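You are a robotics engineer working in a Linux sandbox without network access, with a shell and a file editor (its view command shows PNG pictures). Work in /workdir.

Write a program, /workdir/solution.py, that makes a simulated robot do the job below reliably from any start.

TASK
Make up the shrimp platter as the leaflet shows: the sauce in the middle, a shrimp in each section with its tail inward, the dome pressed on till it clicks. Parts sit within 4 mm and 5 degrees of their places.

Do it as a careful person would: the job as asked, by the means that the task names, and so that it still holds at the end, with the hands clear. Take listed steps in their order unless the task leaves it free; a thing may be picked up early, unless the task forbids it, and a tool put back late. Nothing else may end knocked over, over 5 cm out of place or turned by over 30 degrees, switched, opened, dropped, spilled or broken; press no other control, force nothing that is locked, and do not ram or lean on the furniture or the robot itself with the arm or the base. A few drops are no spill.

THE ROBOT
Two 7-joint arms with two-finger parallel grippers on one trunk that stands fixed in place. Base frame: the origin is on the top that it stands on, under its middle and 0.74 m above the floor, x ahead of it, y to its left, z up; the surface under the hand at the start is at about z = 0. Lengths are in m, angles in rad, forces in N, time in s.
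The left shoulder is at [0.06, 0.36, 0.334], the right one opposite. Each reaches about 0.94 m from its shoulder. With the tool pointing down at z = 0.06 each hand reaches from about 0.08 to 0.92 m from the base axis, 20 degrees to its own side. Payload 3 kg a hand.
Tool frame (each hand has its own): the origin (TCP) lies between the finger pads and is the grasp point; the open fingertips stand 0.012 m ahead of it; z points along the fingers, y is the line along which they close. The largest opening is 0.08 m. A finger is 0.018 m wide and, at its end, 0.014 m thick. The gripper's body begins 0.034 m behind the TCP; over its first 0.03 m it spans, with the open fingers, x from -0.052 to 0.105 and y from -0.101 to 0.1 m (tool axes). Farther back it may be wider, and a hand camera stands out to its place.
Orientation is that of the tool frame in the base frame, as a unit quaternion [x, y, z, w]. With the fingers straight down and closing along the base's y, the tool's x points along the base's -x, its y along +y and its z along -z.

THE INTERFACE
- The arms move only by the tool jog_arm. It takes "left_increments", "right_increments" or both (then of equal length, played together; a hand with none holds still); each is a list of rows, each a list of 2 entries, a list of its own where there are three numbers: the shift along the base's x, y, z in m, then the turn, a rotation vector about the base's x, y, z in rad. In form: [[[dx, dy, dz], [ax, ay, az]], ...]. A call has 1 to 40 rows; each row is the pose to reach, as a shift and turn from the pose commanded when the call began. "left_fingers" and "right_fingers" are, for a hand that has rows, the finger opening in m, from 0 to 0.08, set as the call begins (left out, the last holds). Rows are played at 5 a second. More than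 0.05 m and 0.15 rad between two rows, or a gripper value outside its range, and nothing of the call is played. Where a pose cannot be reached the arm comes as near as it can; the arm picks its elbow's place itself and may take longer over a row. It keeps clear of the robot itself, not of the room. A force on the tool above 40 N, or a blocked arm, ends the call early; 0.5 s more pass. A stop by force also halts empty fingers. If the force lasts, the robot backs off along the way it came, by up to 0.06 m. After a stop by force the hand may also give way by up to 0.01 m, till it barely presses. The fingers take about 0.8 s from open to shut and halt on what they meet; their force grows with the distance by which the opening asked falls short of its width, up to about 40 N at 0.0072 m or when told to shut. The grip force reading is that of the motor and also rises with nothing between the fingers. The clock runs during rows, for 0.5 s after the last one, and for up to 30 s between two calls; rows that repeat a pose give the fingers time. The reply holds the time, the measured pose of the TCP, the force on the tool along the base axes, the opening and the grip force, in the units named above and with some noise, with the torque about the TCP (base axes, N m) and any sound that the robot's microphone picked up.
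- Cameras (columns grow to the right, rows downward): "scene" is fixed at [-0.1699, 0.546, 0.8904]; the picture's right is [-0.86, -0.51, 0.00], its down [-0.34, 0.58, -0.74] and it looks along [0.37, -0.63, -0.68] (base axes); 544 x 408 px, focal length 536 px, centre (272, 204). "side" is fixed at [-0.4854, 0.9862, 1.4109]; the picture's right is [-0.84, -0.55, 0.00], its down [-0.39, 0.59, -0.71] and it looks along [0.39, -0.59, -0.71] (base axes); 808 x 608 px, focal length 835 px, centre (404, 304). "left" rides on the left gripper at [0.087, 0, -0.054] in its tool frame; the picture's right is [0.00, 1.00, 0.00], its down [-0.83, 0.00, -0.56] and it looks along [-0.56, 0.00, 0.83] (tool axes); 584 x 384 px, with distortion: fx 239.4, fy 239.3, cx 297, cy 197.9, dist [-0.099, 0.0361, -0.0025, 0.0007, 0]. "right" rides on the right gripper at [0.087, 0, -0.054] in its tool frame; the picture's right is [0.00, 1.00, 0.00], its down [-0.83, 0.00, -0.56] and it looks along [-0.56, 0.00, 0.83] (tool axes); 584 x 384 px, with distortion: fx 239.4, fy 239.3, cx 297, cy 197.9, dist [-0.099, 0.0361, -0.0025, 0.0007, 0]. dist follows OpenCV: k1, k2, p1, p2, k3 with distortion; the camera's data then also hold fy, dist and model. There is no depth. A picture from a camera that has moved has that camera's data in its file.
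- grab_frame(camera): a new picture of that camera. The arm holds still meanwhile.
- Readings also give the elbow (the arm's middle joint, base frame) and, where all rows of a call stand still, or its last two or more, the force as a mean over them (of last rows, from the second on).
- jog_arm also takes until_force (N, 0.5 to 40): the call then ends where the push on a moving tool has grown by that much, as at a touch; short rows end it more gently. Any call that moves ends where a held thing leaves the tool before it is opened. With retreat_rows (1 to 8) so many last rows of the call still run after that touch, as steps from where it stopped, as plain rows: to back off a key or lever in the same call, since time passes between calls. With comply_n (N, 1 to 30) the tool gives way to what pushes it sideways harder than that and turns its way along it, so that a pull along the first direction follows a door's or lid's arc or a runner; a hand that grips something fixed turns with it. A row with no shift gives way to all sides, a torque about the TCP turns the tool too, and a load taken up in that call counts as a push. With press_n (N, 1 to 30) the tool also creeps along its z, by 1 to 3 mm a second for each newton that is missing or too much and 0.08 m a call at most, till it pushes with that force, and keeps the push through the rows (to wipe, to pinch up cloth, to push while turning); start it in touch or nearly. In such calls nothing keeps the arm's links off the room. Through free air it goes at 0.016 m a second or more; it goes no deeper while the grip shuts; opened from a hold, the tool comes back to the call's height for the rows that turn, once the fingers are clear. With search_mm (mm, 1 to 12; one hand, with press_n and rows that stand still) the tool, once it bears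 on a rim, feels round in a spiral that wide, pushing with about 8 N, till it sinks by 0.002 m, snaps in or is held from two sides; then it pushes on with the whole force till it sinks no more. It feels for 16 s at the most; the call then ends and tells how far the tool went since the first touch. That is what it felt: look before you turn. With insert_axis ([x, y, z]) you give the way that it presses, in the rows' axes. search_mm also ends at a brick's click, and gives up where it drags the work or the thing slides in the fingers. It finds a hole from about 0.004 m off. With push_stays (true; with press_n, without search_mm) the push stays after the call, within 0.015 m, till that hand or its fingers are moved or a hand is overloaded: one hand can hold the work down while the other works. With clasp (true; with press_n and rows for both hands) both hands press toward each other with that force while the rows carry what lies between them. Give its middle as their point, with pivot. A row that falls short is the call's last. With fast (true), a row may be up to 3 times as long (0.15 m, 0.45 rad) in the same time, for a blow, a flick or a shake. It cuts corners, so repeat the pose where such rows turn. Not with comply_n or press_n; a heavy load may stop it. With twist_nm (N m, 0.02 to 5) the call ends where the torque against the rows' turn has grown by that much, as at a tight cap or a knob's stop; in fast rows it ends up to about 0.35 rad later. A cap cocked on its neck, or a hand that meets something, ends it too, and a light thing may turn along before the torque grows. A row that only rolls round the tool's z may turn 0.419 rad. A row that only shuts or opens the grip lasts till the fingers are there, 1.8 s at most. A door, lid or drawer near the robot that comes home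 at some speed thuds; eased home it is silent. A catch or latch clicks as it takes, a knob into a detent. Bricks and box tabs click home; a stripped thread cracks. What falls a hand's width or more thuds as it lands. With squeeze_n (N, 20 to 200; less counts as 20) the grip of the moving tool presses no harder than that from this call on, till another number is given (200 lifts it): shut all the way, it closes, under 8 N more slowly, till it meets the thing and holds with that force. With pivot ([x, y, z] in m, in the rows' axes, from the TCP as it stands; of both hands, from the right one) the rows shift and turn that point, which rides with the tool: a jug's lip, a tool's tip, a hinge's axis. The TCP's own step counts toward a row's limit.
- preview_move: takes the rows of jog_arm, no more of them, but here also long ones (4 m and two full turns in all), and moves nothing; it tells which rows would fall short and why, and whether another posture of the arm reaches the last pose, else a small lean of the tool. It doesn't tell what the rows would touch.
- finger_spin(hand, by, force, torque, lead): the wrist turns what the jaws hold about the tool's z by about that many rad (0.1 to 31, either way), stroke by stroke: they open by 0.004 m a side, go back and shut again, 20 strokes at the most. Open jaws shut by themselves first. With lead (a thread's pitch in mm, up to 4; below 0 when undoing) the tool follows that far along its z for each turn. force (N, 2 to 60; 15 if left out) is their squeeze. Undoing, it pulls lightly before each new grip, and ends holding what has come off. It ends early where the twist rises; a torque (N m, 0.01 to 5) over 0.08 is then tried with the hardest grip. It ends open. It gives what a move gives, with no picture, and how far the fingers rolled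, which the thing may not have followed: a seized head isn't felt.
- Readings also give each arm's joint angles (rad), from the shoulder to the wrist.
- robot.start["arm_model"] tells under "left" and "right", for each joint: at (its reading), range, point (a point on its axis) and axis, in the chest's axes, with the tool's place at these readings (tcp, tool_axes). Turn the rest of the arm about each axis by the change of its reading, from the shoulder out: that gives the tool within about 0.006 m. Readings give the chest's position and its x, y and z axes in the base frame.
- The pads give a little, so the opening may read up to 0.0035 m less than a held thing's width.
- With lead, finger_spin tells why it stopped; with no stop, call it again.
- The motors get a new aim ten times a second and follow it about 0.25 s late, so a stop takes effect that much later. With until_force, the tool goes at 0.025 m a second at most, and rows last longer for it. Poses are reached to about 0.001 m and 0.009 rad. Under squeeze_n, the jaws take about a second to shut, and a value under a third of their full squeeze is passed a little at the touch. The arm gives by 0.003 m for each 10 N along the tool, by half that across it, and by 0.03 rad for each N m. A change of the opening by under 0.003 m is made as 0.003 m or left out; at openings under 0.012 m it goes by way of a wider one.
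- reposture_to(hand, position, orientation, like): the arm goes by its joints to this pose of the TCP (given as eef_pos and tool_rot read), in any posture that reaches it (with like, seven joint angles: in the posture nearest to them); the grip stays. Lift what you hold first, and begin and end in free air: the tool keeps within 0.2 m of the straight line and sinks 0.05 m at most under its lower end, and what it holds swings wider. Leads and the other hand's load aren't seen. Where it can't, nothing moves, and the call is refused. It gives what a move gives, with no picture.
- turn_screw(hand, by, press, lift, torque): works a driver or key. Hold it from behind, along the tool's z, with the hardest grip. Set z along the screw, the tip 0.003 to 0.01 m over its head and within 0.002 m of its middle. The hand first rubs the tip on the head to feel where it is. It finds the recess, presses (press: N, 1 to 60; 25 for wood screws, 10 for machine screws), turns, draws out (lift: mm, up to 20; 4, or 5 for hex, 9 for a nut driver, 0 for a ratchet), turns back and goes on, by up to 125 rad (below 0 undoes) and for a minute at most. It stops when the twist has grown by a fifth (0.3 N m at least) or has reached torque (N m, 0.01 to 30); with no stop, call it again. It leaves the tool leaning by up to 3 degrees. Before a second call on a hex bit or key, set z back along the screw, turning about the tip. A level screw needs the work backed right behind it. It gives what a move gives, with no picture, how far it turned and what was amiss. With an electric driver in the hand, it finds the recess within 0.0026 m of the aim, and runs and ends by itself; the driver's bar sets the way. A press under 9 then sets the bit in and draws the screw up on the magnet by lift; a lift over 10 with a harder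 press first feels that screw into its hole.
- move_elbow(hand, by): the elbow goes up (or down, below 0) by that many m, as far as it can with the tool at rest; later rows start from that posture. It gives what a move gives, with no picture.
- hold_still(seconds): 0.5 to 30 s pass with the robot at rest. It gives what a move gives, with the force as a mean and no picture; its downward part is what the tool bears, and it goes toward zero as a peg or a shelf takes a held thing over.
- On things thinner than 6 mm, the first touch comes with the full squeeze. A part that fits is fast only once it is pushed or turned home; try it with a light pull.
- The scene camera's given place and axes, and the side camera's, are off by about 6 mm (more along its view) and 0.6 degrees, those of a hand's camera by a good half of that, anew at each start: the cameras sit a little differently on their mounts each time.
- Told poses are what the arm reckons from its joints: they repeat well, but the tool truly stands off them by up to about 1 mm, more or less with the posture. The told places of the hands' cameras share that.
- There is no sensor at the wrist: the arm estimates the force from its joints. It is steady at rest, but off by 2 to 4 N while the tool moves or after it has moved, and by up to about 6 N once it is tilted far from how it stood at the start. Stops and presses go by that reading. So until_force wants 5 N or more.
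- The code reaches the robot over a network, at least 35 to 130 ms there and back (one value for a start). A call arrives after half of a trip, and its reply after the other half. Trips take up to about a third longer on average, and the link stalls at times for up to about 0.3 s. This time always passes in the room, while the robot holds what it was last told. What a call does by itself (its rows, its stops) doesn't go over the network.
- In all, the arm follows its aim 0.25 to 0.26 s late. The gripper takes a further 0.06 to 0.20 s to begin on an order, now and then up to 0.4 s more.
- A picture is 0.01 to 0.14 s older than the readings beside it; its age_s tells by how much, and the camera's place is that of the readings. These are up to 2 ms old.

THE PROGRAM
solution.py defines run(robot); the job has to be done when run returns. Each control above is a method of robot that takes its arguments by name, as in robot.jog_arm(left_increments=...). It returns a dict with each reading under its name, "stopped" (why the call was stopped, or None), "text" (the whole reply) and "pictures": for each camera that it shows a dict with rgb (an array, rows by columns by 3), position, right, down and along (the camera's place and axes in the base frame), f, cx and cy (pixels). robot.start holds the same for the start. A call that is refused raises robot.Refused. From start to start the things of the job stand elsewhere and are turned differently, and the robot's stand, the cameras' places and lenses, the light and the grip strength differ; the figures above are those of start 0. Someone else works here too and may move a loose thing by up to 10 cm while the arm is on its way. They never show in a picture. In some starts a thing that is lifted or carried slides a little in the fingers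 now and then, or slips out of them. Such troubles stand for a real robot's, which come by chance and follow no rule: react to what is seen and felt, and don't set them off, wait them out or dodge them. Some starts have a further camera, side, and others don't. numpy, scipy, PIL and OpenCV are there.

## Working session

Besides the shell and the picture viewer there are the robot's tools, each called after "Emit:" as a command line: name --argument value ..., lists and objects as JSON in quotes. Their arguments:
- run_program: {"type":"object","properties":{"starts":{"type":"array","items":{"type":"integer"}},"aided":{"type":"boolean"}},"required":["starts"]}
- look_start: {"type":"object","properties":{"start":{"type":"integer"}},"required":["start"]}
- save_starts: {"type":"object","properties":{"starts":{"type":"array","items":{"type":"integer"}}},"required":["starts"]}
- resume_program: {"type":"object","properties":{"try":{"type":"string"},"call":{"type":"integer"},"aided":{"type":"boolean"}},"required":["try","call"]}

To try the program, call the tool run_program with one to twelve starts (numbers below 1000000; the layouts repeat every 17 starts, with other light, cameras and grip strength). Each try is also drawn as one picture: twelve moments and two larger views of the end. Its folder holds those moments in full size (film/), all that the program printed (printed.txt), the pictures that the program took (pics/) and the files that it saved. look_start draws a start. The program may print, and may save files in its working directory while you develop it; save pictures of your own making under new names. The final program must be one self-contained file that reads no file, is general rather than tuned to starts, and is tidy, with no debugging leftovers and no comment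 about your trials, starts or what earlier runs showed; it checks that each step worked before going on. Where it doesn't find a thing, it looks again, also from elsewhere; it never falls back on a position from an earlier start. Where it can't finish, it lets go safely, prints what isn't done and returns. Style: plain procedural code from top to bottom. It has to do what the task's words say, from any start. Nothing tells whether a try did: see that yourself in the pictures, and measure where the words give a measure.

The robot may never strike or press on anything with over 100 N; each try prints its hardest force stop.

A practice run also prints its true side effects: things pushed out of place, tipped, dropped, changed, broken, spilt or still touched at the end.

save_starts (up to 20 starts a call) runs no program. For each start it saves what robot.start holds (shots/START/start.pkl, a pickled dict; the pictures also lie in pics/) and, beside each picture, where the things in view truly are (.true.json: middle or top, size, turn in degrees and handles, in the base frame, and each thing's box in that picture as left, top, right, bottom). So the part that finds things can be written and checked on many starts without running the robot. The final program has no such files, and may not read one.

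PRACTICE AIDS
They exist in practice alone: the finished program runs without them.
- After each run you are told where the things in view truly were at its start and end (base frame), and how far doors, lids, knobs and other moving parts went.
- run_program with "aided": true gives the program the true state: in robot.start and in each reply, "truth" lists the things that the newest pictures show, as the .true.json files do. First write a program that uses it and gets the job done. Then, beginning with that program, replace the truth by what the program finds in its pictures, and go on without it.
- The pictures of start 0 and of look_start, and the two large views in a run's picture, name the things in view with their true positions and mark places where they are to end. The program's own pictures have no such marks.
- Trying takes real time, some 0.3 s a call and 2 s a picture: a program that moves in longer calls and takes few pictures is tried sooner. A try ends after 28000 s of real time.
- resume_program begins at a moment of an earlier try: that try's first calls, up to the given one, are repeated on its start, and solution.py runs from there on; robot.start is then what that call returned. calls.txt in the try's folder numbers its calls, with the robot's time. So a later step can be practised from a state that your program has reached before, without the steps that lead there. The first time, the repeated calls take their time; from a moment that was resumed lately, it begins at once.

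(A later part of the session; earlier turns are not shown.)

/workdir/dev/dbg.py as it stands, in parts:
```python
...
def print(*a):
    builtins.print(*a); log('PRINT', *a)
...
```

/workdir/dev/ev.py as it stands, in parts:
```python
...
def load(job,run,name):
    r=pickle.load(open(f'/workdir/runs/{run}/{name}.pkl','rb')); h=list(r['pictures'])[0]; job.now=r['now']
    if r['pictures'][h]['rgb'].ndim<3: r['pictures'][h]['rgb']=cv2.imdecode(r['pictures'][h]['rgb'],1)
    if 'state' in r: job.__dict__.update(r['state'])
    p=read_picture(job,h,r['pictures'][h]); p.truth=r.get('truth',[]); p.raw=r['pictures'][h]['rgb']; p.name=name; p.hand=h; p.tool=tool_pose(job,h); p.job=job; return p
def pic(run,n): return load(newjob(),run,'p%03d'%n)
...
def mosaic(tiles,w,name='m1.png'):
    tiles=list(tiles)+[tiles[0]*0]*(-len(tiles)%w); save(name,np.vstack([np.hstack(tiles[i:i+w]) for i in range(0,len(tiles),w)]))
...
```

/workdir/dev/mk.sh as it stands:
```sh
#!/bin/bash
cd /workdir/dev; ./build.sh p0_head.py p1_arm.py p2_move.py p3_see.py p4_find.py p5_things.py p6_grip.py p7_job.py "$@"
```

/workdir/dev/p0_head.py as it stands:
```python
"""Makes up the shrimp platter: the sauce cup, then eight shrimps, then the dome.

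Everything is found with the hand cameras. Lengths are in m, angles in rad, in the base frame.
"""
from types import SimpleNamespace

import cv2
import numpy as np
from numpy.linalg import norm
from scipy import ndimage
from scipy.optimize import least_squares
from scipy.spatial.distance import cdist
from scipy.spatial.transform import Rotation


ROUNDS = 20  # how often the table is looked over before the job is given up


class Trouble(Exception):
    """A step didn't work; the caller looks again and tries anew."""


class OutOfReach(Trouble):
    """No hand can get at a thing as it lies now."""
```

```bash
cd /workdir/runs/045_start411; ls; grep -n -i "stop\|force" calls.txt | grep -v "until_force" | head -20; sed -n 1,5p calls.txt | cut -c1-250
```

```text
calls.txt
film
film.png
pics
printed.txt
solution.py
1 1.4 s jog_arm
2 2.9 s jog_arm
3 5.5 s reposture_to
4 8.0 s reposture_to
5 9.0 s hold_still
```

View /workdir/runs/045_start411/film.png

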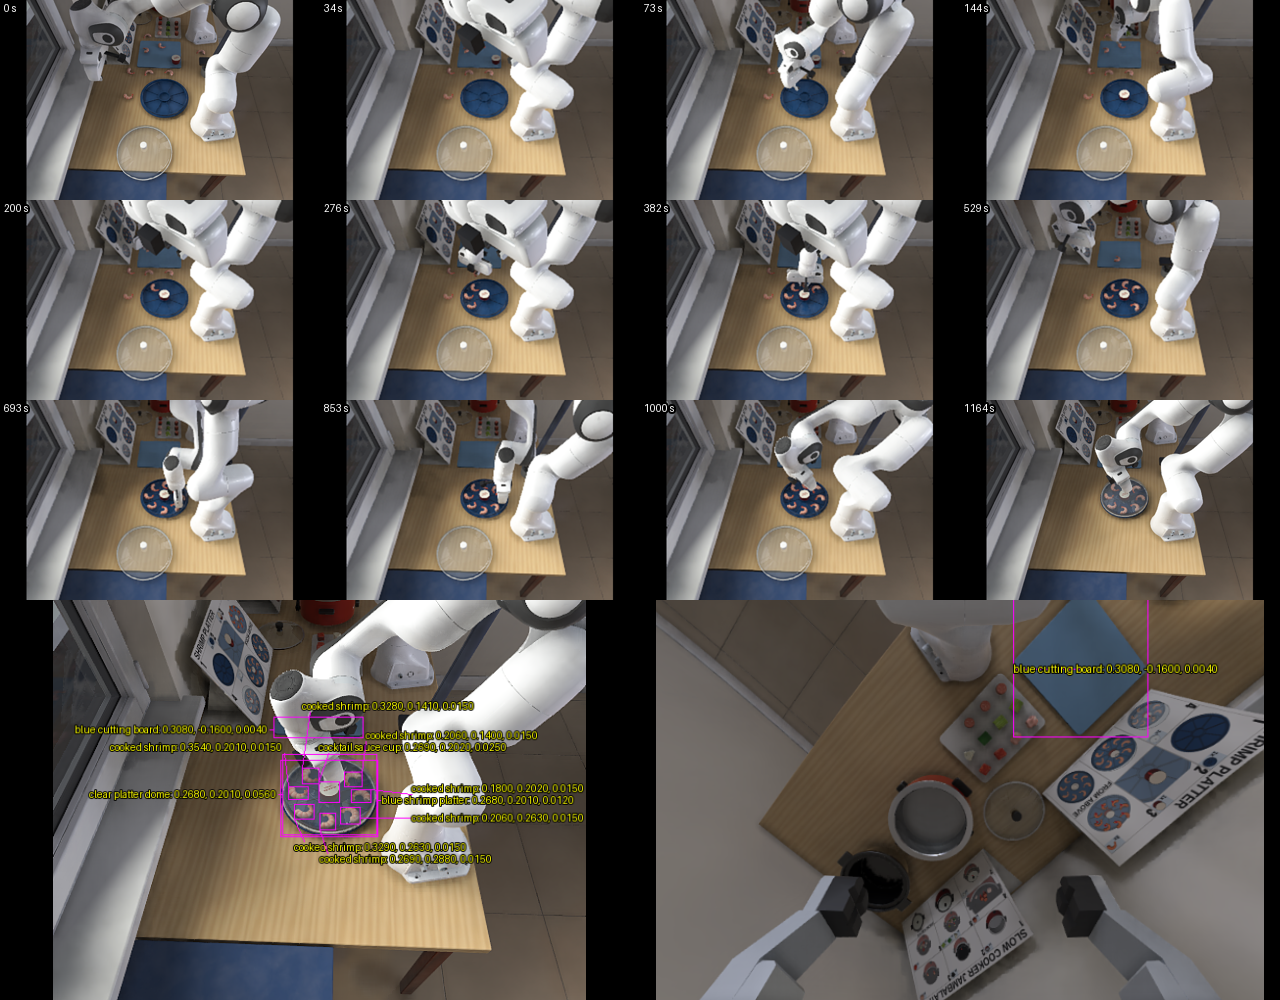

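```bash
cd /workdir/runs/045_start411; cat printed.txt; awk '{ $1=""; $2=""; $3=""; print }' calls.txt | sort | uniq -c; ls pics | head -4; ls film; python - <<'E'
import json,glob,numpy as np
for f in sorted(glob.glob('pics/*.json')):
    d=json.load(open(f)); print(f[5:-5],np.round(d['position'],2),end='; ')
E
```

```text
the arm does not come to its posture; looking again
The shrimp platter is made up and its dome has clicked home.
    126    grab_frame
    126    hold_still
    261    jog_arm
     22    preview_move
    259    reposture_to
000_left.json
000_left.png
000_right.json
000_right.png
00_0s.png
01_34s.png
02_73s.png
03_144s.png
04_200s.png
05_276s.png
06_382s.png
07_529s.png
08_693s.png
09_853s.png
10_1000s.png
11_1164s.png
000_left [0.44 0.28 0.36]; 000_right [ 0.43 -0.13  0.37]; 000_scene [0.26 0.86 0.92]; 000_side [-0.06 -0.03  1.16]; 007_left [0.38 0.1  0.45]; 011_left [0.34 0.46 0.45]; 016_left [0.2  0.15 0.4 ]; 024_right [ 0.38 -0.1   0.45]; 027_right [ 0.34 -0.46  0.45]; 032_right [ 0.2  -0.15  0.4 ]; 036_right [0.22 0.2  0.25]; 041_right [0.25 0.16 0.21]; 046_right [0.31 0.17 0.25]; 055_left [0.29 0.24 0.25]; 060_left [0.24 0.22 0.21]; 063_left [0.23 0.17 0.25]; 072_right [ 0.16 -0.11  0.18]; 075_right [ 0.15 -0.11  0.15]; 091_right [0.21 0.17 0.14]; 098_right [0.22 0.17 0.17]; 109_left [ 0.22 -0.18  0.15]; 112_left [ 0.22 -0.18  0.12]; 129_left [0.27 0.2  0.12]; 136_left [0.27 0.2  0.14]; 144_right [ 0.36 -0.11  0.15]; 148_right [ 0.36 -0.11  0.12]; 169_right [0.44 0.21 0.12]; 176_right [0.44 0.21 0.14]; 180_right [ 0.34 -0.04  0.13]; 183_right [ 0.34 -0.04  0.1 ]; 198_right [0.26 0.19 0.11]; 204_right [0.25 0.19 0.13]; 210_right [ 0.3  -0.03  0.14]; 213_right [ 0.3  -0.03  0.11]; 226_right [0.28 0.03 0.12]; 233_right [0.28 0.03 0.14]; 239_right [0.27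 0.03 0.15]; 242_right [0.28 0.03 0.12]; 255_right [0.15 0.08 0.12]; 261_right [0.15 0.08 0.14]; 267_right [ 0.33 -0.38  0.14]; 270_right [ 0.33 -0.38  0.11]; 288_right [0.28 0.03 0.12]; 294_right [0.28 0.03 0.14]; 300_right [0.25 0.2  0.15]; 303_right [0.25 0.2  0.12]; 312_right [0.26 0.2  0.12]; 319_right [0.26 0.2  0.14]; 324_right [0.4  0.08 0.13]; 327_right [0.41 0.08 0.1 ]; 346_right [0.28 0.19 0.11]; 352_right [0.28 0.19 0.13]; 355_right [0.27 0.2  0.15]; 358_right [0.27 0.2  0.12]; 368_right [0.27 0.2  0.12]; 374_right [0.28 0.21 0.14]; 392_left [ 0.01 -0.08  0.14]; 395_left [ 0.01 -0.08  0.11]; 420_right [ 0.3  -0.19  0.15]; 423_right [ 0.3  -0.19  0.12]; 439_right [0.27 0.2  0.12]; 445_right [0.27 0.2  0.14]; 450_right [0.27 0.21 0.14]; 453_right [0.27 0.21 0.12]; 466_right [0.27 0.2  0.12]; 472_right [0.28 0.2  0.14]; 477_right [0.37 0.16 0.13]; 480_right [0.37 0.17 0.1 ]; 497_right [0.28 0.2  0.11]; 503_right [0.29 0.2  0.13]; 508_right [0.13 0.21 0.16]; 511_right [0.12 0.2  0.14]; 522_right [0.12 0.21 0.16]; 525_right [0.12 0.2  0.14]; 534_right [0.11 0.2  0.14]; 541_right [0.12 0.2  0.15]; 546_right [0.1  0.21 0.15]; 549_right [0.09 0.21 0.12]; 560_right [0.1  0.19 0.12]; 566_right [0.1  0.2  0.14]; 569_right [0.1  0.2  0.15]; 573_right [0.1  0.2  0.12]; 583_right [0.1  0.19 0.12]; 589_right [0.1  0.2  0.14]; 597_left [0.29 0.24 0.25]; 601_left [0.24 0.22 0.21]; 606_left [0.23 0.17 0.25]; 613_right [0.22 0.21 0.25]; 618_right [0.25 0.16 0.21]; 622_right [0.31 0.18 0.25]; 627_right [0.27 0.2  0.15]; 631_right [0.27 0.2  0.12]; 640_right [0.27 0.2  0.12]; 646_right [0.28 0.2  0.14]; 651_right [0.27 0.21 0.15]; 654_right [0.27 0.21 0.12]; 664_right [0.27 0.21 0.12]; 670_right [0.27 0.21 0.14]; 677_left [0.29 0.24 0.25]; 681_left [0.24 0.23 0.21]; 684_left [0.23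 0.17 0.25]; 691_right [0.22 0.21 0.25]; 697_right [0.25 0.16 0.21]; 701_right [0.31 0.18 0.25]; 727_left [0.39 0.13 0.46]; 730_left [0.33 0.47 0.45]; 734_left [0.22 0.16 0.38]; 741_right [ 0.36 -0.12  0.45]; 744_right [ 0.35 -0.41  0.45]; 747_right [ 0.23 -0.17  0.41]; 750_right [0.22 0.21 0.25]; 754_right [0.25 0.16 0.21]; 758_right [0.31 0.18 0.25]; 765_left [0.29 0.24 0.25]; 769_left [0.24 0.22 0.21]; 774_left [0.23 0.17 0.25]; 782_right [0.1  0.21 0.15]; 785_right [0.1  0.21 0.12]; 795_right [0.1  0.2  0.12]; 802_right [0.09 0.2  0.13]; 809_left [0.29 0.24 0.25]; 813_left [0.24 0.23 0.21]; 816_left [0.23 0.17 0.25]; 823_right [0.22 0.21 0.25]; 828_right [0.25 0.16 0.21]; 832_right [0.31 0.18 0.25]; 841_left [0.31 0.49 0.22]; 844_left [0.31 0.49 0.2 ]; 859_left [0.21 0.17 0.21]; 868_left [0.23 0.18 0.23]; 
```

```bash
cd /workdir/runs/045_start411; sed -n '700,728p' calls.txt | tr '\n' ';'; cd ../../dev; ./mk.sh dbg.py
```

```text
700 998.5 s reposture_to;701 999.6 s hold_still;702 999.6 s grab_frame;703 1021.4 s reposture_to;704 1023.3 s reposture_to;705 1025.3 s reposture_to;706 1027.1 s reposture_to;707 1029.0 s reposture_to;708 1030.2 s jog_arm;709 1031.3 s hold_still;710 1031.3 s grab_frame;711 1032.4 s jog_arm;712 1033.5 s hold_still;713 1033.5 s grab_frame;714 1033.7 s preview_move;715 1035.4 s jog_arm;716 1038.6 s jog_arm;717 1039.4 s jog_arm;718 1041.5 s jog_arm;719 1043.3 s jog_arm;720 1044.1 s reposture_to;721 1044.9 s jog_arm;722 1045.9 s hold_still;723 1046.0 s grab_frame;724 1047.7 s jog_arm;725 1050.5 s jog_arm;726 1051.6 s jog_arm;727 1053.2 s jog_arm;728 1054.2 s hold_still;
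```

Emit:
run_program --starts '[411]' --aided true

```text
start 411: the program ran to its end; ended at 1953 s after 1228 calls; force stops 0; side effects: none; picture: runs/046_start411/film.png
truly, at the start (base frame, m): blue shrimp platter middle [0.269, 0.2, 0.012], turned 88.0 degrees; cocktail sauce cup middle [0.203, -0.083, 0.026], turned 27.0 degrees; cooked shrimp middle [0.405, -0.343, 0.008], turned -166.0 degrees; cooked shrimp middle [0.371, 0.011, 0.008], turned -162.0 degrees; cooked shrimp middle [0.242, 0.005, 0.008], turned 152.0 degrees; cooked shrimp middle [0.469, 0.2, 0.008], turned 16.0 degrees; cooked shrimp middle [0.4, -0.185, 0.016], turned 107.0 degrees; cooked shrimp middle [0.034, -0.186, 0.008], turned 167.0 degrees; cooked shrimp middle [0.485, 0.009, 0.008], turned -43.0 degrees; cooked shrimp middle [0.3, -0.225, 0.016], turned -31.0 degrees; clear platter dome middle [0.354, 0.514, 0.042], turned 7.0 degrees; shrimp platter leaflet middle [0.592, -0.265, 0.133], turned -90.0 degrees; blue cutting board middle [0.308, -0.16, 0.004], turned -90.0 degrees; chicken piece middle [0.317, -0.36, 0.02], turned -97.0 degrees
truly, at the end (base frame, m): blue shrimp platter middle [0.27, 0.201, 0.012], turned 88.0 degrees; cocktail sauce cup middle [0.269, 0.199, 0.025], turned 27.0 degrees; cooked shrimp middle [0.269, 0.114, 0.015], turned -92.0 degrees; cooked shrimp middle [0.206, 0.139, 0.015], turned -137.0 degrees; cooked shrimp middle [0.33, 0.263, 0.015], turned 44.0 degrees; cooked shrimp middle [0.27, 0.289, 0.015], turned 88.0 degrees; cooked shrimp middle [0.33, 0.139, 0.015], turned -47.0 degrees; cooked shrimp middle [0.225, 0.242, 0.016], turned -5.0 degrees; cooked shrimp middle [0.206, 0.263, 0.015], turned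 135.0 degrees; cooked shrimp middle [0.356, 0.202, 0.015], turned -3.0 degrees; clear platter dome middle [0.354, 0.514, 0.042], turned 7.0 degrees; blue cutting board middle [0.308, -0.16, 0.004], turned -90.0 degrees
truly, parts that move: third window sash turns from 0 (shut) to 80 (open) degrees: 0 at the start, 0 to 0 on the way, 0 at the end
the shrimp has slipped out of the fingers; looking again
the shrimp has slipped out of the fingers; looking again
the shrimp does not lie still; looking again
the shrimps do not come to lie in their places; looking again
the shrimps do not come to lie in their places; looking again
the shrimps do not come to lie in their places; looking again
the shrimps do not come to lie in their places; looking again
the shrimps do not come to lie in their places; looking again
the shrimps do not come to lie in their places; looking again
Not done: 2 of the sections lack a shrimp that lies right; the dome is not pressed home
VERDICT  cup 2.2 z25 0.3/0/0 2.4/0/0 2.5/1/0 1.6/0/0 0.6/0/0 26.2/-138/165 3.4/2/0 2.2/-1/0 dome 324.1 z42
calls 1226 pics 225 time 1953 cpu 341
```

```bash
cd /workdir/dev; W=190 ./lg 046_start411 90 720 "choose\|PRINT\|STOP\|SHORT\|REFUSED\|found\|REACH\|lifted\|REL\|feel" | grep -v "pic \[[0-9]*, " | head -150
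```

```text
[97] feel 0.8 [0.2 0. 0.8] z 22.7 F [0.4 0.1 1.3]
[99] lifted gap 19.6 20 N
[111] feel 0.4 [-0. -0.3 0.3] z 25.6 F [-0.2 -0.3 1.2]
[115] LS [19] (0.328 0.139 0.007 y-50.2) moved 4.0 share 0.87 err [-0.5 -0.5 0. ] yaw -1.2 REL [-0.7 0. ] -3.7
[115] CH (0.328 0.139 0.007 y-50.2) right place op 27 dir -85 pitch 0 follow 0.30 cost 1.5 rise 0.0 [ 1.2 0.4 -0.1 2.2 -0. 0.4 -1.2]
[123] LS [20] (0.329 0.140 0.007 y-48.3) moved 1.5 share 0.97 err [0.8 0.2 0. ] yaw 0.7 REL [-0.3 1.4] -1.8
[126] LS [21] (0.329 0.140 0.007 y-48.2) moved 0.2 share 0.94 err [0.8 0.4 0. ] yaw 0.8 REL [-0.4 1.5] -1.7
[130] feel 1.4 [-0.1 0.1 -1.4] z 23.8 F [-0.1 -1.1 0. ]
[132] lifted gap 19.6 19 N
[140] feel 0.6 [ 0.2 -0.3 -0.5] z 24.5 F [ 0.8 -1.5 0.2]
[144] LS [23] (0.356 0.201 0.007 y-2.6) moved 1.9 share 0.91 err [1.2 1.1 0. ] yaw 0.4 REL [1.7 1. ] -1.1
[144] CH (0.399 -0.184 0.008 y106.8) right place op 30 dir 95 pitch 0 cost 0.0 rise 0.0 [ 0.5 0.1 -0.1 2.8 0. 0.3 -1.5]
[154] feel 1.0 [ 0.3 0.4 -0.9] z 24.4 F [ 0.1 -1.3 0. ]
[156] lifted gap 19.5 20 N
[168] feel 0.5 [ 0.3 -0.3 -0.2] z 26.4 F [ 0.4 -1.2 -0.5]
[172] LS [27] (0.328 0.140 0.007 y-48.1) moved 3.0 share 0.94 err [-2. 1. 0.] yaw -1.1 REL [-1.4 -0. ] -1.6
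[172] CH (0.241 0.005 0.000 y153.5) right place op 30 dir -85 pitch -8 cost 0.7 rise 0.0 [0.5 0.2 0.5 2.7 0.2 0.3 1.2]
[183] feel 1.0 [ 0.4 -0.1 -0.9] z 16.4 F [-1.1 0. 0.2]
[185] lifted gap 19.8 19 N
[201] feel 0.7 [-0.6 0.2 0.3] z 26.8 F [ 1.4 -1.3 0.8]
[205] LS [31] (0.329 0.262 0.007 y48.0) moved 4.1 share 0.99 err [-0. 0.9 0. ] yaw 0.0 REL [0.7 1.4] 4.5
[205] CH (0.329 0.262 0.007 y48.0) right place op 27 dir -85 pitch 0 follow 0.30 cost 1.5 rise 0.0 [ 1. 0.7 0.1 1.7 0. 0.7 -2.9]
[210] LS [32] (0.329 0.263 0.007 y48.3) moved 0.1 share 0.97 err [0. 1. 0.] yaw 0.3 REL [0.9 1.4] 4.8
[213] LS [33] (0.329 0.263 0.007 y48.1) moved 0.1 share 0.97 err [0. 1.1 0. ] yaw 0.1 REL [0.9 1.5] 4.6
[217] feel 2.2 [-0.4 -0.5 -3.3] z 25.8 F [ 1. -2.4 0.6]
[219] lifted gap 19.2 18 N
[225] feel 0.3 [ 0.2 -0.1 -0.2] z 25.9 F [ 0.8 -1.6 -0.1]
[229] LS [35] (0.329 0.263 0.007 y44.8) moved 2.2 share 0.99 err [-0.1 1.7 0. ] yaw 0.8 REL [2. 1.2] 1.3
[229] CH (0.370 0.011 0.000 y-160.9) right place op 30 dir 95 pitch 0 cost 0.0 rise 0.0 [ 0.9 0.3 -0. 2.4 0. 0.4 -2.7]
[240] feel 1.0 [ 0.4 0.1 -0.9] z 16.4 F [ 0.9 -0.8 -0.5]
[242] lifted gap 19.5 20 N
[251] feel 0.3 [ 0.3 -0.1 -0. ] z 26.1 F [ 0. -1.2 0.6]
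[255] LS [39] (0.206 0.140 0.007 y-138.0) moved 2.9 share 0.98 err [-0.5 1.8 0. ] yaw -0.0 REL [-0.9 -1.1] -1.5
[255] CH (0.404 -0.342 0.000 y-163.2) right place op 30 dir -85 pitch 0 cost 0.0 rise 0.0 [ 0.1 0. -0. 2.9 0. 0.2 -0.3]
[265] feel 0.6 [-0. 0. -0.6] z 16.1 F [ 0.6 -1.1 0.1]
[267] lifted gap 19.9 20 N
[281] feel 0.3 [-0.1 0.3 -0.1] z 26.2 F [ 0.8 -2.3 -0.6]
[285] LS [43] (0.267 0.113 0.007 y-87.6) moved 3.1 share 0.95 err [-0.6 -0.1 0. ] yaw 1.4 REL [-0. -0.3] 3.9
[285] CH (0.267 0.113 0.007 y-87.6) right place op 27 dir -85 pitch 0 follow 0.30 cost 1.5 rise 0.0 [ 1.4 0.3 -0.2 2.4 -0. 0.4 -0.5]
[290] LS [44] (0.267 0.114 0.007 y-87.9) moved 0.2 share 0.97 err [-0.4 -0. 0. ] yaw 1.1 REL [-0.1 -0.1] 3.6
[293] LS [45] (0.267 0.114 0.007 y-87.9) moved 0.1 share 0.87 err [-0.4 0. 0. ] yaw 1.1 REL [-0.1 -0.1] 3.6
[296] feel 0.9 [-0. -0.3 -0.8] z 23.3 F [ 0.4 -3.1 2.2]
[298] lifted gap 19.6 19 N
[304] feel 0.3 [ 0. -0.3 0.1] z 23.8 F [ 0. -1.1 0.4]
[308] LS [47] (0.268 0.113 0.007 y-90.7) moved 1.0 share 0.94 err [-0.2 -0.2 0. ] yaw 1.3 REL [0.1 1.1] 0.8
[308] CH (0.483 0.009 0.000 y-42.9) right place op 30 dir 95 pitch 8 cost 0.7 rise 0.0 [ 1.1 0.5 -0.3 2.2 -0. 0.5 1.5]
[319] feel 0.3 [ 0. 0. -0.3] z 15.7 F [ 1. -2.2 0.4]
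[321] lifted gap 19.2 20 N
[335] feel 0.2 [-0.2 -0. 0.1] z 26.9 F [ 0.3 -1.6 0. ]
[339] LS [51] (0.206 0.262 0.007 y127.3) moved 4.2 share 0.97 err [1.1 0.4 0. ] yaw -0.7 REL [1. 0.3] -6.2
[339] CH (0.206 0.262 0.007 y127.3) right place op 27 dir 95 pitch 0 follow 0.30 cost 1.5 rise 0.0 [ 1.2 0.6 0.2 1.8 -0.1 0.8 -0.9]
[342] LS [52] (0.206 0.261 0.007 y127.5) moved 0.6 share 0.99 err [ 1.3 -0.3 0. ] yaw -0.5 REL [0.5 0.6] -6.0
[345] LS [53] (0.206 0.262 0.007 y127.3) moved 0.6 share 0.98 err [1.1 0.3 0. ] yaw -0.7 REL [1. 0.3] -6.2
[349] feel 1.2 [ 0.3 0.4 -1.1] z 23.6 F [ 0.6 -0.6 0.8]
[351] lifted gap 19.6 20 N
[357] feel 0.5 [-0. 0.1 0.5] z 23.6 F [ 1.5 -1.1 0. ]
[361] LS [55] (0.207 0.261 0.007 y132.5) moved 0.8 share 0.97 err [1.6 0.3 0. ] yaw -0.5 REL [-0.8 -0.1] -1.0
[361] CH (0.033 -0.185 0.000 y170.2) left fetch [ 18. -11. 7.] op 31 dir -165 pitch 0 cost 5.0 rise 0.0 [-0.2 -1.2 1.8 2.2 1.4 1.1 -0.6]
[366] REF it found no way there [-0.1 -1.6 0.6 1.1 0.2 2.1 -1.2]
[380] feel 0.7 [ 0.2 -0.4 -0.5] z 16.0 F [ 0.3 -0.5 -0.1]
[382] lifted gap 17.4 20 N
[384] REF it found no way there [ 1.1 -0.9 0.4 1.6 1.9 1. -1.1]
[395] feel 2.8 [ 0.3 0.2 -2.8] z 28.6 F [-0.2 -0.8 1.5]
[397] CH (0.320 -0.100 0.008 y100.6) right place op 30 dir -85 pitch -8 cost 0.7 rise 0.0 [0.5 0. 0.4 2.9 0.6 0.2 1.6]
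[410] feel 0.5 [-0.4 -0.1 -0.3] z 23.7 F [ 0.3 -1.4 0.4]
[412] lifted gap 19.6 20 N
[423] feel 1.0 [-0.8 -0.6 -0.4] z 27.3 F [ 0.9 -1.6 0.3]
[427] LS [61] (0.181 0.199 0.007 y-180.0) moved 4.8 share 0.81 err [-1.9 0.1 0. ] yaw 0.0 REL [0.3 1.6] 1.5
[427] CH (0.467 0.199 0.000 y17.3) right place op 30 dir 95 pitch 8 cost 0.7 rise 0.0 [ 1.1 0.7 -0.1 1.8 -0. 0.6 0.6]
[438] feel 1.0 [ 0.7 -0.2 -0.7] z 16.0 F [ 1.1 -1.7 0.1]
[440] lifted gap 19.1 20 N
[450] feel 0.3 [ 0.3 -0.1 0.1] z 26.9 F [ 0.6 -1.6 -1. ]
[454] LS [65] (0.268 0.287 0.007 y81.1) moved 3.9 share 0.98 err [-0. -0.9 0. ] yaw -0.9 REL [0.2 0.3] -7.4
[454] CH (0.268 0.287 0.007 y81.1) right place op 27 dir 95 pitch 0 follow 0.30 cost 1.5 rise 0.0 [ 1.1 0.7 0.1 1.7 0. 0.8 -0.3]
[457] LS [66] (0.267 0.287 0.007 y81.4) moved 0.1 share 0.98 err [-0.1 -0.9 0. ] yaw -0.6 REL [0.1 0.4] -7.1
[460] LS [67] (0.267 0.287 0.007 y81.0) moved 0.2 share 0.98 err [-0.3 -1. 0. ] yaw -1.0 REL [0.1 0.6] -7.5
[464] feel 1.4 [ 0.3 -0. -1.4] z 23.8 F [ 1.3 -1.1 0.8]
[466] lifted gap 19.5 20 N
[472] feel 0.5 [ 0.4 0.1 -0.3] z 24.7 F [ 0.1 -2.3 -1.1]
[476] LS [69] (0.267 0.286 0.007 y86.8) moved 0.7 share 0.98 err [ 0.7 -0.7 0. ] yaw -0.2 REL [-0.7 0.6] -1.7
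[508] CH (0.181 0.199 0.007 y179.4) right place op 27 dir -85 pitch -12 follow 0.30 cost 5.2 rise 1.4 [1. 0.5 0.3 2. 0. 0.8 1.2]
[513] LS [76] (0.181 0.199 0.007 y-179.8) moved 0.7 share 0.83 err [-1.9 0.2 0. ] yaw 0.2 REL [1. 2.7] 1.9
[516] LS [77] (0.181 0.199 0.007 y180.0) moved 0.2 share 0.79 err [-1.9 0.4 0. ] yaw -0.0 REL [1.1 2.5] 1.7
[519] feel 1.3 [-0.3 -0.3 -1.3] z 24.9 F [ 0.2 -1.6 2.3]
[521] lifted gap 19.9 17 N
[527] feel 0.6 [-0.3 -0.1 0.5] z 25.2 F [ 0.1 -2.5 -0.1]
[531] LS [79] (0.180 0.200 0.007 y-177.8) moved 2.3 share 0.82 err [-1.4 0.5 0. ] yaw 0.2 REL [1.5 1.4] 3.9
[531] CH (0.180 0.200 0.007 y-177.8) right place op 27 dir -85 pitch -12 follow 0.30 cost 5.2 rise 1.4 [1. 0.5 0.3 2. 0. 0.8 1.2]
[534] LS [80] (0.180 0.200 0.007 y-177.8) moved 0.3 share 0.80 err [-1.5 0.3 0. ] yaw 0.2 REL [1.7 1.6] 4.0
[537] LS [81] (0.180 0.200 0.007 y-177.7) moved 0.1 share 0.84 err [-1.5 0.4 0. ] yaw 0.3 REL [1.7 1.5] 4.1
[540] feel 1.3 [ 0. -0.5 -1.2] z 24.9 F [ 0.1 -1.3 3.5]
[542] lifted gap 19.9 17 N
[548] feel 0.5 [-0.2 0.3 0.4] z 25.1 F [ 0.4 -2. -0.7]
[552] LS [83] (0.180 0.200 0.007 y-178.2) moved 2.3 share 0.79 err [-1.2 0.6 0. ] yaw -0.2 REL [1.4 1.3] 3.6
[552] CH (0.180 0.200 0.007 y-178.2) right place op 27 dir -85 pitch -12 follow 0.30 cost 5.2 rise 1.4 [ 1. 0.6 0.3 2. -0. 0.8 1.2]
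[555] LS [84] (0.180 0.200 0.007 y-178.3) moved 0.2 share 0.82 err [-1.1 0.4 0. ] yaw -0.3 REL [1.3 1.5] 3.4
[558] LS [85] (0.180 0.200 0.007 y-178.3) moved 0.3 share 0.83 err [-1.3 0.6 0. ] yaw -0.3 REL [1.5 1.3] 3.5
[562] feel 1.2 [-0.2 0.2 -1.1] z 24.7 F [ 1.3 -1.1 0.2]
[564] lifted gap 19.6 20 N
[570] feel 0.4 [-0.3 0.1 0.1] z 25.4 F [ 1.1 -0.8 -0.1]
[574] LS [87] (0.180 0.200 0.007 y-177.2) moved 2.1 share 0.83 err [-1.1 0.8 0. ] yaw -0.2 REL [1.3 1.1] 4.6
[574] CH (0.205 0.261 0.007 y132.3) right place op 27 dir 95 pitch 0 follow 0.30 cost 1.5 rise 0.0 [ 1.2 0.6 0.2 1.8 -0.1 0.8 -1. ]
[581] LS [88] (0.207 0.261 0.007 y132.5) moved 1.9 share 1.00 err [1.6 0.6 0. ] yaw -0.5 REL [-0.6 1.2] -0.8
[584] LS [89] (0.207 0.261 0.007 y132.3) moved 0.0 share 0.97 err [1.6 0.6 0. ] yaw -0.7 REL [-0.6 1.1] -0.9
[587] feel 1.4 [-0.7 0.6 -1. ] z 23.5 F [ 0.7 -2.7 3.2]
[589] lifted gap 19.6 19 N
[595] feel 0.5 [ 0.1 0.4 -0.2] z 24.2 F [ 2.3 -2. -0.6]
[599] LS [91] (0.207 0.261 0.007 y132.6) moved 1.1 share 0.96 err [ 1.2 -0.3 0. ] yaw -0.4 REL [-0.2 1.3] -0.7
[599] CH (0.266 0.287 0.007 y86.6) right place op 27 dir -85 pitch 0 follow 0.30 cost 1.5 rise 0.0 [ 1. 0.7 0.2 1.7 -0.1 0.8 -3.5]
[604] LS [92] (0.266 0.288 0.007 y87.6) moved 1.4 share 0.90 err [-0.2 1.7 0. ] yaw 0.6 REL [0.9 2.6] -0.6
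[607] LS [93] (0.266 0.289 0.007 y87.7) moved 0.3 share 0.90 err [-0.3 2. 0. ] yaw 0.7 REL [1.2 2.7] -0.6
[610] feel 1.3 [ 0.1 0. -1.3] z 23.7 F [ 0.8 -2.7 2.5]
[612] lifted gap 19.8 19 N
[618] feel 0.6 [-0.1 -0.4 -0.5] z 24.5 F [-0.2 -1.4 0.3]
[622] LS [95] (0.266 0.289 0.007 y91.4) moved 3.4 share 0.93 err [-0.9 1.4 0. ] yaw 0.4 REL [1.6 3.4] 3.1
[622] CH (0.266 0.289 0.007 y91.4) right place op 27 dir 95 pitch 0 follow 0.30 cost 1.5 rise 0.0 [ 1.1 0.7 0.1 1.6 -0. 0.8 -0.4]
[627] LS [96] (0.267 0.287 0.007 y90.8) moved 2.5 share 0.99 err [ 0.3 -0.8 0. ] yaw -0.2 REL [-0.6 2.1] 2.5
[630] LS [97] (0.267 0.287 0.007 y90.3) moved 0.1 share 0.98 err [ 0.3 -0.7 0. ] yaw -0.7 REL [-0.5 2. ] 2.1
[634] feel 1.4 [-0.4 -0.5 -1.2] z 23.6 F [ 1.5 -1.8 1.3]
[636] lifted gap 19.6 20 N
[642] feel 0.8 [-0.7 -0.4 -0.1] z 23.8 F [ 1.4 -1.6 -0.1]
[646] LS [99] (0.270 0.288 0.007 y87.9) moved 0.4 share 0.98 err [ 0. -0.8 0. ] yaw -0.1 REL [ 0.5 -0.6] -0.4
[646] CH (0.180 0.200 0.007 y-177.2) right place op 27 dir -85 pitch -12 follow 0.30 cost 5.2 rise 1.4 [1. 0.6 0.3 2. 0. 0.8 1.2]
[651] LS [100] (0.181 0.200 0.007 y-177.3) moved 0.2 share 0.82 err [-0.9 0.6 0. ] yaw -0.3 REL [1.1 1.3] 4.5
[654] LS [101] (0.180 0.200 0.007 y-177.1) moved 0.2 share 0.84 err [-1.1 0.7 0. ] yaw -0.1 REL [1.3 1.2] 4.6
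[657] feel 1.1 [ 0.1 -0.4 -1. ] z 24.7 F [-0.4 -1.3 1. ]
[659] lifted gap 19.6 19 N
[665] feel 0.7 [-0.6 0.3 -0.2] z 25.5 F [ 1.6 -2. 1.3]
[669] LS [103] (0.180 0.200 0.007 y-177.7) moved 3.2 share 0.84 err [-1.3 -0. 0. ] yaw 0.3 REL [1.5 1.9] 4.1
[669] CH (0.180 0.200 0.007 y-177.7) right place op 27 dir -85 pitch -12 follow 0.30 cost 5.2 rise 1.4 [1. 0.5 0.3 2. 0. 0.8 1.2]
[672] LS [104] (0.180 0.200 0.007 y-177.6) moved 0.1 share 0.84 err [-1.4 0. 0. ] yaw 0.4 REL [1.6 1.9] 4.1
[675] LS [105] (0.180 0.200 0.007 y-177.6) moved 0.2 share 0.83 err [-1.4 0.2 0. ] yaw 0.4 REL [1.6 1.7] 4.1
[678] feel 1.1 [ 0.1 0. -1.1] z 24.8 F [ 3.7 -2.1 2.1]
[680] STOP jog_arm stopped in row 5 (right hand): the held thing left the tool
[680] lifted gap 15.3 0 N
[681] PRINT the shrimp has slipped out of the fingers
[686] feel 0.3 [-0.1 -0.3 0. ] z 48.0 F [ 1.8 -0.8 0.3]
```

```bash
cd /workdir/dev; W=210 ./lg 046_start411 476 510 | head -20;  W=190 ./lg 046_start411 686 1000 "choose\|PRINT\|STOP\|SHORT\|REFUSED\|found\|REACH\|lifted\|REL\|feel\|platter" | head -70
```

```text
[476] PP [69] (0.268 0.200 0.000 y-1.5) [0. 0.] share 0.76
[476] LS [69] (0.267 0.286 0.007 y86.8) moved 0.7 share 0.98 err [ 0.7 -0.7 0. ] yaw -0.2 REL [-0.7 0.6] -1.7
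[508] PP [70, 71, 72, 73, 74, 75] (0.268 0.201 0.000 y-1.5) [0.8 0.8] share 1.00
[508] locate sauce cup pic [70, 71, 72, 73, 74, 75] (0.267 0.199 0.007 y0.0) moved 1.0 share 0.88 REL [-0.9 -2. ] 0.0
[508] CH (0.181 0.199 0.007 y179.4) right place op 27 dir -85 pitch -12 follow 0.30 cost 5.2 rise 1.4 [1. 0.5 0.3 2. 0. 0.8 1.2]
[686] feel 0.3 [-0.1 -0.3 0. ] z 48.0 F [ 1.8 -0.8 0.3]
[742] PP [112, 113, 114, 115, 116, 117] (0.268 0.201 0.000 y0.0) [ 0. -0.] share 1.00
[742] locate sauce cup pic [112, 113, 114, 115, 116, 117] (0.268 0.199 0.007 y0.0) moved 1.1 share 0.90 REL [-0.8 -1.9] 0.0
[742] found 8 upturned 1 platter (0.268 0.201 0.000 y-1.7) board [ 307. -159.] [278. 254.] mount [ 1.3 -1.6 3.9 0.4 5. -2.7] [ 1.5 1. 2.2 1.5 -3.6 2.7]
[742] CH (0.205 0.262 0.007 y132.4) right place op 27 dir 95 pitch 0 follow 0.30 cost 1.5 rise 0.0 [ 1.2 0.6 0.2 1.8 -0.1 0.8 -1. ]
[750] LS [118] (0.207 0.262 0.007 y132.4) moved 1.6 share 0.99 err [1.2 0. 0. ] yaw -0.6 REL [-0.1 1.5] -0.9
[753] LS [119] (0.207 0.262 0.007 y132.4) moved 0.1 share 0.97 err [1.3 0.1 0. ] yaw -0.6 REL [-0.1 1.3] -0.9
[756] feel 1.0 [-0.5 0. -0.8] z 23.3 F [ 0.9 -1.7 1.8]
[758] lifted gap 19.6 20 N
[762] PP [120] (0.268 0.201 0.000 y-1.7) [0. 0.] share 0.72
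[764] feel 0.6 [ 0.3 -0.2 0.5] z 23.4 F [-0.3 -1.5 -0.1]
[768] PP [121] (0.268 0.201 0.000 y-1.7) [0. 0.] share 0.84
[768] LS [121] (0.207 0.263 0.007 y133.9) moved 1.1 share 0.98 err [1.4 0.3 0. ] yaw -1.1 REL [0.7 0.5] 0.7
[768] CH (0.182 0.172 0.010 y-179.6 l23.8) right fetch [-21. 13. 3.5] op 19 dir 0 pitch 15 follow 0.00 cost 14.9 rise 1.5 [ 1.3 0.4 -0. 2.1 -0. 0.7 -0.2]
[773] locate shrimpUP pic [122] (0.182 0.172 0.009 y-178.9 l21.5) moved 0.9 share 0.96 err [0.6 0.8 1.1] yaw 0.0 tilt 158 REL [-84.5 -28.3] -0.0
[773] CH (0.182 0.172 0.009 y-178.9 l21.5) right fetch [18. 18. 7.] op 26 dir 0 pitch 15 cost 18.3 rise 3.2 [ 1.2 0.4 0.2 2.2 0. 0.7 -0.2]
[776] locate shrimpUP pic [123] (0.183 0.173 0.008 y-179.4 l21.3) moved 1.8 share 0.92 err [ 0.6 1.6 -0.5] yaw 0.0 tilt 158 REL [-84.5 -27.5] -0.0
[776] locate shrimpUP pic [122, 123] (0.182 0.173 0.008 y-178.9 l21.4) moved 1.0 share 0.94 REL [-84.7 -27.9] -0.0
[776] CH (0.182 0.173 0.008 y-178.9 l21.4) right fetch [-21. 13. 3.5] op 19 dir 0 pitch 15 follow 0.00 cost 22.5 rise 3.3 [ 1.4 0.4 -0.1 2.1 -0. 0.7 -0.3]
[779] locate shrimpUP pic [124] (0.183 0.172 0.009 y-178.8 l21.6) moved 1.2 share 0.93 err [0.8 0.5 1.3] yaw 0.0 tilt 158 REL [-84.3 -28.6] -0.0
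[779] locate shrimpUP pic [122, 123, 124] (0.182 0.173 0.008 y-178.8 l21.4) moved 1.2 share 0.94 REL [-84.6 -27.9] -0.0
[782] locate shrimpUP pic [125] (0.183 0.172 0.010 y-178.8 l20.8) moved 1.5 share 0.85 err [0.9 0.2 1.6] yaw 0.0 tilt 158 REL [-84.2 -28.9] -0.0
[782] locate shrimpUP pic [122, 123, 124, 125] (0.182 0.173 0.009 y-178.8 l21.3) moved 1.3 share 0.92 REL [-84.6 -28. ] -0.0
[785] feel 0.6 [-0.5 -0.3 0. ] z 26.6 F [ 0.8 -0.4 -0.1]
[787] STOP jog_arm stopped in row 5 (right hand): the held thing left the tool
[787] lifted gap 7.0 0 N
[787] PRINT the shrimp has slipped out of the fingers
[792] feel 0.9 [-0.8 -0.2 0.2] z 51.3 F [ 2. -2.1 0.1]
[848] PP [132, 133, 134, 135, 136, 137] (0.269 0.201 0.000 y0.0) [ 0. -0.] share 0.99
[848] locate sauce cup pic [132, 133, 134, 135, 136, 137] (0.268 0.199 0.007 y0.0) moved 1.1 share 0.93 REL [-0.9 -1.9] 0.0
[848] found 8 upturned 1 platter (0.269 0.201 0.000 y-1.7) board [ 307. -159.] [254. 278.] mount [ 1.3 -1.7 3.9 0.3 5. -3.1] [ 1.9 1.1 2.1 1.6 -4.6 3. ]
[848] CH (0.224 0.243 0.010 y-4.4 l13.0) right fetch [20. 15. 7.] op 26 dir 165 pitch 0 cost 7.0 rise 0.0 [1.2 0.5 0.1 2.1 0. 0.3 0. ]
[856] locate shrimpUP pic [138] (0.224 0.239 0.012 y-3.7 l7.2) moved 4.5 share 0.84 err [-0.9 -3. 4. ] yaw 0.0 tilt 165 REL [-46.1 36.1] -0.0
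[856] CH (0.224 0.239 0.012 y-3.7 l7.2) right fetch [-3.5 -7. 7. ] op 27 dir -95 pitch 12 follow 0.30 cost 6.1 rise 1.5 [ 1. 0.6 0.3 2. -0. 0.7 -1.7]
[860] locate shrimpUP pic [139] (0.227 0.244 0.012 y-4.7 l14.4) moved 5.3 share 0.97 err [1.7 0.6 3.7] yaw 0.0 tilt 165 REL [-43.5 39.8] -0.0
[860] locate shrimpUP pic [138, 139] (0.225 0.245 0.008 y-3.5 l16.8) moved 3.8 share 0.88 REL [-45.4 40. ] -0.0
[860] CH (0.225 0.245 0.008 y-3.5 l16.8) right fetch [20. 15. 7.] op 26 dir -15 pitch 0 cost 7.0 rise 0.0 [ 1.2 0.5 0.1 2.1 0. 0.2 -3.1]
[865] locate shrimpUP pic [140] (0.225 0.245 0.010 y-5.1 l17.0) moved 2.3 share 0.97 err [-0.5 1.5 2.5] yaw 0.0 tilt 165 REL [-45.8 40.6] -0.0
[865] locate shrimpUP pic [138, 139, 140] (0.224 0.245 0.008 y-5.2 l15.2) moved 2.2 share 0.91 REL [-45.8 40.1] -0.0
[868] locate shrimpUP pic [141] (0.228 0.251 0.019 y-7.5 l16.1) moved 13.0 share 0.69 err [ 1.8 7.2 11.6] yaw 0.0 tilt 165 REL [-43.6 46.4] -0.0
[868] CH (0.228 0.251 0.019 y-7.5 l16.1) right fetch [-3.5 -7. 7. ] op 30 dir -95 pitch 0 cost 0.2 rise 0.2 [ 1.6 0.5 -0.2 2.2 0. 0.2 -1.5]
[873] locate shrimpUP pic [142] (0.225 0.240 0.024 y7.1 l43.4) moved 11.4 share 0.86 err [ 5.8 -2. 13.9] yaw 0.0 tilt 165 REL [-39.4 37.3] 0.0
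[873] CH (0.225 0.240 0.024 y7.1 l43.4) right fetch [-21. 13. 3.5] op 19 dir 180 pitch 0 cost 21.0 rise 0.0 [ 0.7 0.6 0.6 2. 0. 0.6 -0.5]
[878] locate shrimpUP pic [143] (0.224 0.237 0.020 y2.2 l20.7) moved 5.0 share 0.91 err [ 1.4 -6.2 11.7] yaw 0.0 tilt 165 REL [-43.7 32.9] 0.0
[878] locate shrimpUP pic [142, 143] (0.224 0.245 0.007 y-4.2 l14.6) moved 14.9 share 0.98 REL [-45.9 40.8] -0.0
[878] CH (0.224 0.245 0.007 y-4.2 l14.6) right fetch [20. 15. 7.] op 26 dir -15 pitch 0 cost 8.2 rise 0.8 [ 1.2 0.5 0.1 2.1 0. 0.3 -3.1]
[883] locate shrimpUP pic [144] (0.225 0.246 0.013 y-5.9 l17.1) moved 6.0 share 0.98 err [0.1 2.7 5. ] yaw 0.0 tilt 165 REL [-45.3 41.8] -0.0
[883] locate shrimpUP pic [142, 143, 144] (0.224 0.245 0.009 y-5.8 l14.5) moved 4.7 share 0.94 REL [-45.8 40.1] -0.0
[883] CH (0.224 0.245 0.009 y-5.8 l14.5) right fetch [18. 18. 7.] op 26 dir 0 pitch 0 follow 0.00 cost 8.3 rise 0.8 [ 1.2 0.5 0.1 2.1 -0. 0.3 -3.4]
[886] locate shrimpUP pic [145] (0.225 0.245 0.009 y-2.2 l20.5) moved 0.9 share 0.89 err [-0.4 0.6 1.3] yaw 0.0 tilt 165 REL [-45.7 39.7] -0.0
[886] locate shrimpUP pic [142, 143, 144, 145] (0.224 0.245 0.009 y-5.8 l16.0) moved 0.7 share 0.93 REL [-45.8 40.1] -0.0
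[886] PRINT the shrimp does not lie still
[942] PP [152, 153, 154, 155, 156, 157] (0.268 0.201 0.000 y0.0) [ 0.1 -0. ] share 1.00
[942] locate sauce cup pic [152, 153, 154, 155, 156, 157] (0.268 0.199 0.007 y0.0) moved 1.0 share 0.92 REL [-0.9 -1.8] 0.0
[942] found 8 upturned 1 platter (0.268 0.201 0.000 y-1.7) board [ 307. -160.] [252. 278.] mount [ 1.6 -2. 3.9 -0.1 4.1 -3.1] [ 1.7 1.4 2.3 2.8 -3.6 3.4]
[942] CH (0.224 0.244 0.010 y-5.2 l12.0) right fetch [18. 18. 7.] op 26 dir 180 pitch 0 follow 0.00 cost 7.9 rise 0.6 [ 1.2 0.5 0.1 2.1 -0. 0.4 -0.2]
[949] locate shrimpUP pic [158] (0.226 0.241 0.009 y-1.0 l7.8) moved 3.3 share 0.89 err [ 0.4 -1.2 1.7] yaw 0.0 tilt 165 REL [-44.7 37.8] 0.0
[949] CH (0.226 0.241 0.009 y-1.0 l7.8) right fetch [20. 15. 7.] op 26 dir 165 pitch 0 follow 0.00 cost 7.6 rise 0.0 [ 1.3 0.6 -0. 2. 0. 0.5 -0. ]
[952] locate shrimpUP pic [159] (0.225 0.240 0.011 y-3.3 l9.7) moved 2.2 share 0.93 err [-0.4 -2.3 3.5] yaw 0.0 tilt 165 REL [-45.4 36.6] -0.0
[952] locate shrimpUP pic [158, 159] (0.225 0.241 0.010 y-3.8 l9.5) moved 2.2 share 0.88 REL [-45.3 37.9] -0.0
[955] locate shrimpUP pic [160] (0.224 0.243 0.012 y-1.7 l24.2) moved 3.6 share 0.74 err [-0.5 -1.8 4.2] yaw 0.0 tilt 165 REL [-45.6 37.2] 0.0
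[955] locate shrimpUP pic [158, 159, 160] (0.225 0.243 0.010 y-4.5 l12.6) moved 2.9 share 0.85 REL [-45.6 38.7] -0.0
[955] CH (0.225 0.243 0.010 y-4.5 l12.6) right fetch [18. 18. 7.] op 26 dir 180 pitch 0 follow 0.00 cost 8.3 rise 0.7 [ 1.2 0.5 0.1 2.1 0. 0.3 -0.2]
[958] locate shrimpUP pic [161] (0.226 0.241 0.009 y-1.2 l8.3) moved 2.2 share 0.88 err [ 0.5 -1. 1.2] yaw 0.0 tilt 165 REL [-44.7 38. ] 0.0
[958] locate shrimpUP pic [158, 159, 160, 161] (0.226 0.242 0.008 y-2.7 l10.6) moved 1.3 share 0.87 REL [-44.9 38.7] -0.0
[958] CH (0.226 0.242 0.008 y-2.7 l10.6) right fetch [20. 15. 7.] op 26 dir 165 pitch 0 follow 0.00 cost 8.5 rise 0.0 [ 1.3 0.5 0. 2. -0. 0.5 0. ]
[961] locate shrimpUP pic [162] (0.225 0.240 0.011 y-3.6 l9.4) moved 4.2 share 0.88 err [-0.7 -2.4 3.6] yaw 0.0 tilt 165 REL [-45.7 36.6] -0.0
[961] locate shrimpUP pic [159, 160, 161, 162] (0.225 0.242 0.009 y-3.8 l10.3) moved 3.1 share 0.84 REL [-45.3 38.3] -0.0
[964] locate shrimpUP pic [163] (0.221 0.233 0.020 y-5.9 l4.8) moved 14.9 share 0.77 err [-3.6 -8.9 12.6] yaw 0.0 tilt 165 REL [-48.5 30. ] -0.0
[964] CH (0.221 0.233 0.020 y-5.9 l4.8) right fetch [-3.5 -7. 7. ] op 30 dir -95 pitch 0 cost 0.0 rise 0.0 [ 1.2 0.5 0.1 2.1 0. 0.5 -1.7]
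```

```bash
cd /workdir/dev; W=170 ./lg 046_start411 964 1300 "choose\|PRINT\|STOP\|SHORT\|REFUSED\|found\|REACH\|lifted\|feel" | head -40; cat > t1.py <<'E'
from ev import *
P=[pic('046_start411',n) for n in (100,105,122,123,138,141,142,143,144)]
mosaic([p.raw for p in P],3)
E
python t1.py
```

```text
[964] CH (0.221 0.233 0.020 y-5.9 l4.8) right fetch [-3.5 -7. 7. ] op 30 dir -95 pitch 0 cost 0.0 rise 0.0 [ 1.2 0.5 0.1 2.1 0. 0.5 -1.7]
[968] PRINT the shrimps do not come to lie in their places
[1026] found 8 upturned 1 platter (0.269 0.201 0.000 y-2.0) board [ 307. -159.] [278. 254.] mount [ 1.5 -1.8 3.9 0.2 4.4 -2.8] [ 1.6 1. 2.2 1.1 -3. 3.1]
[1026] PRINT the shrimps do not come to lie in their places
[1073] found 8 upturned 1 platter (0.269 0.201 0.000 y-1.7) board [ 308. -160.] [276. 252.] mount [ 1.3 -1.5 4. 1. 5. -3.4] [ 2. 1.4 2.2 2.8 -4.6 3.8]
[1073] PRINT the shrimps do not come to lie in their places
[1125] found 8 upturned 1 platter (0.269 0.201 0.000 y-2.0) board [ 307. -160.] [278. 252.] mount [ 1.2 -1.7 3.9 -0. 5.1 -3.5] [ 1.8 1.1 2.2 1.8 -4.2 3.7]
[1125] PRINT the shrimps do not come to lie in their places
[1173] found 8 upturned 1 platter (0.268 0.201 0.000 y-1.7) board [ 307. -160.] [252. 278.] mount [ 1.5 -1.7 3.9 0.4 4.1 -2.3] [ 1.7 0.9 2.2 1.2 -3.5 3.5]
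[1173] PRINT the shrimps do not come to lie in their places
[1226] found 8 upturned 1 platter (0.268 0.201 0.000 y-1.7) board [ 307. -159.] [254. 278.] mount [ 1.5 -1.7 3.8 0.1 4.4 -3.7] [ 1.4 0.6 2.1 -0.3 -2.8 2.5]
[1226] PRINT the shrimps do not come to lie in their places
[1226] PRINT Not done: 2 of the sections lack a shrimp that lies right; the dome is not pressed home
[1226] PRINT VERDICT cup 2.2 z25 0.3/0/0 2.4/0/0 2.5/1/0 1.6/0/0 0.6/0/0 26.2/-138/165 3.4/2/0 2.2/-1/0 dome 324.1 z42
[1226] PRINT calls 1226 pics 225 time 1953 cpu 341
```

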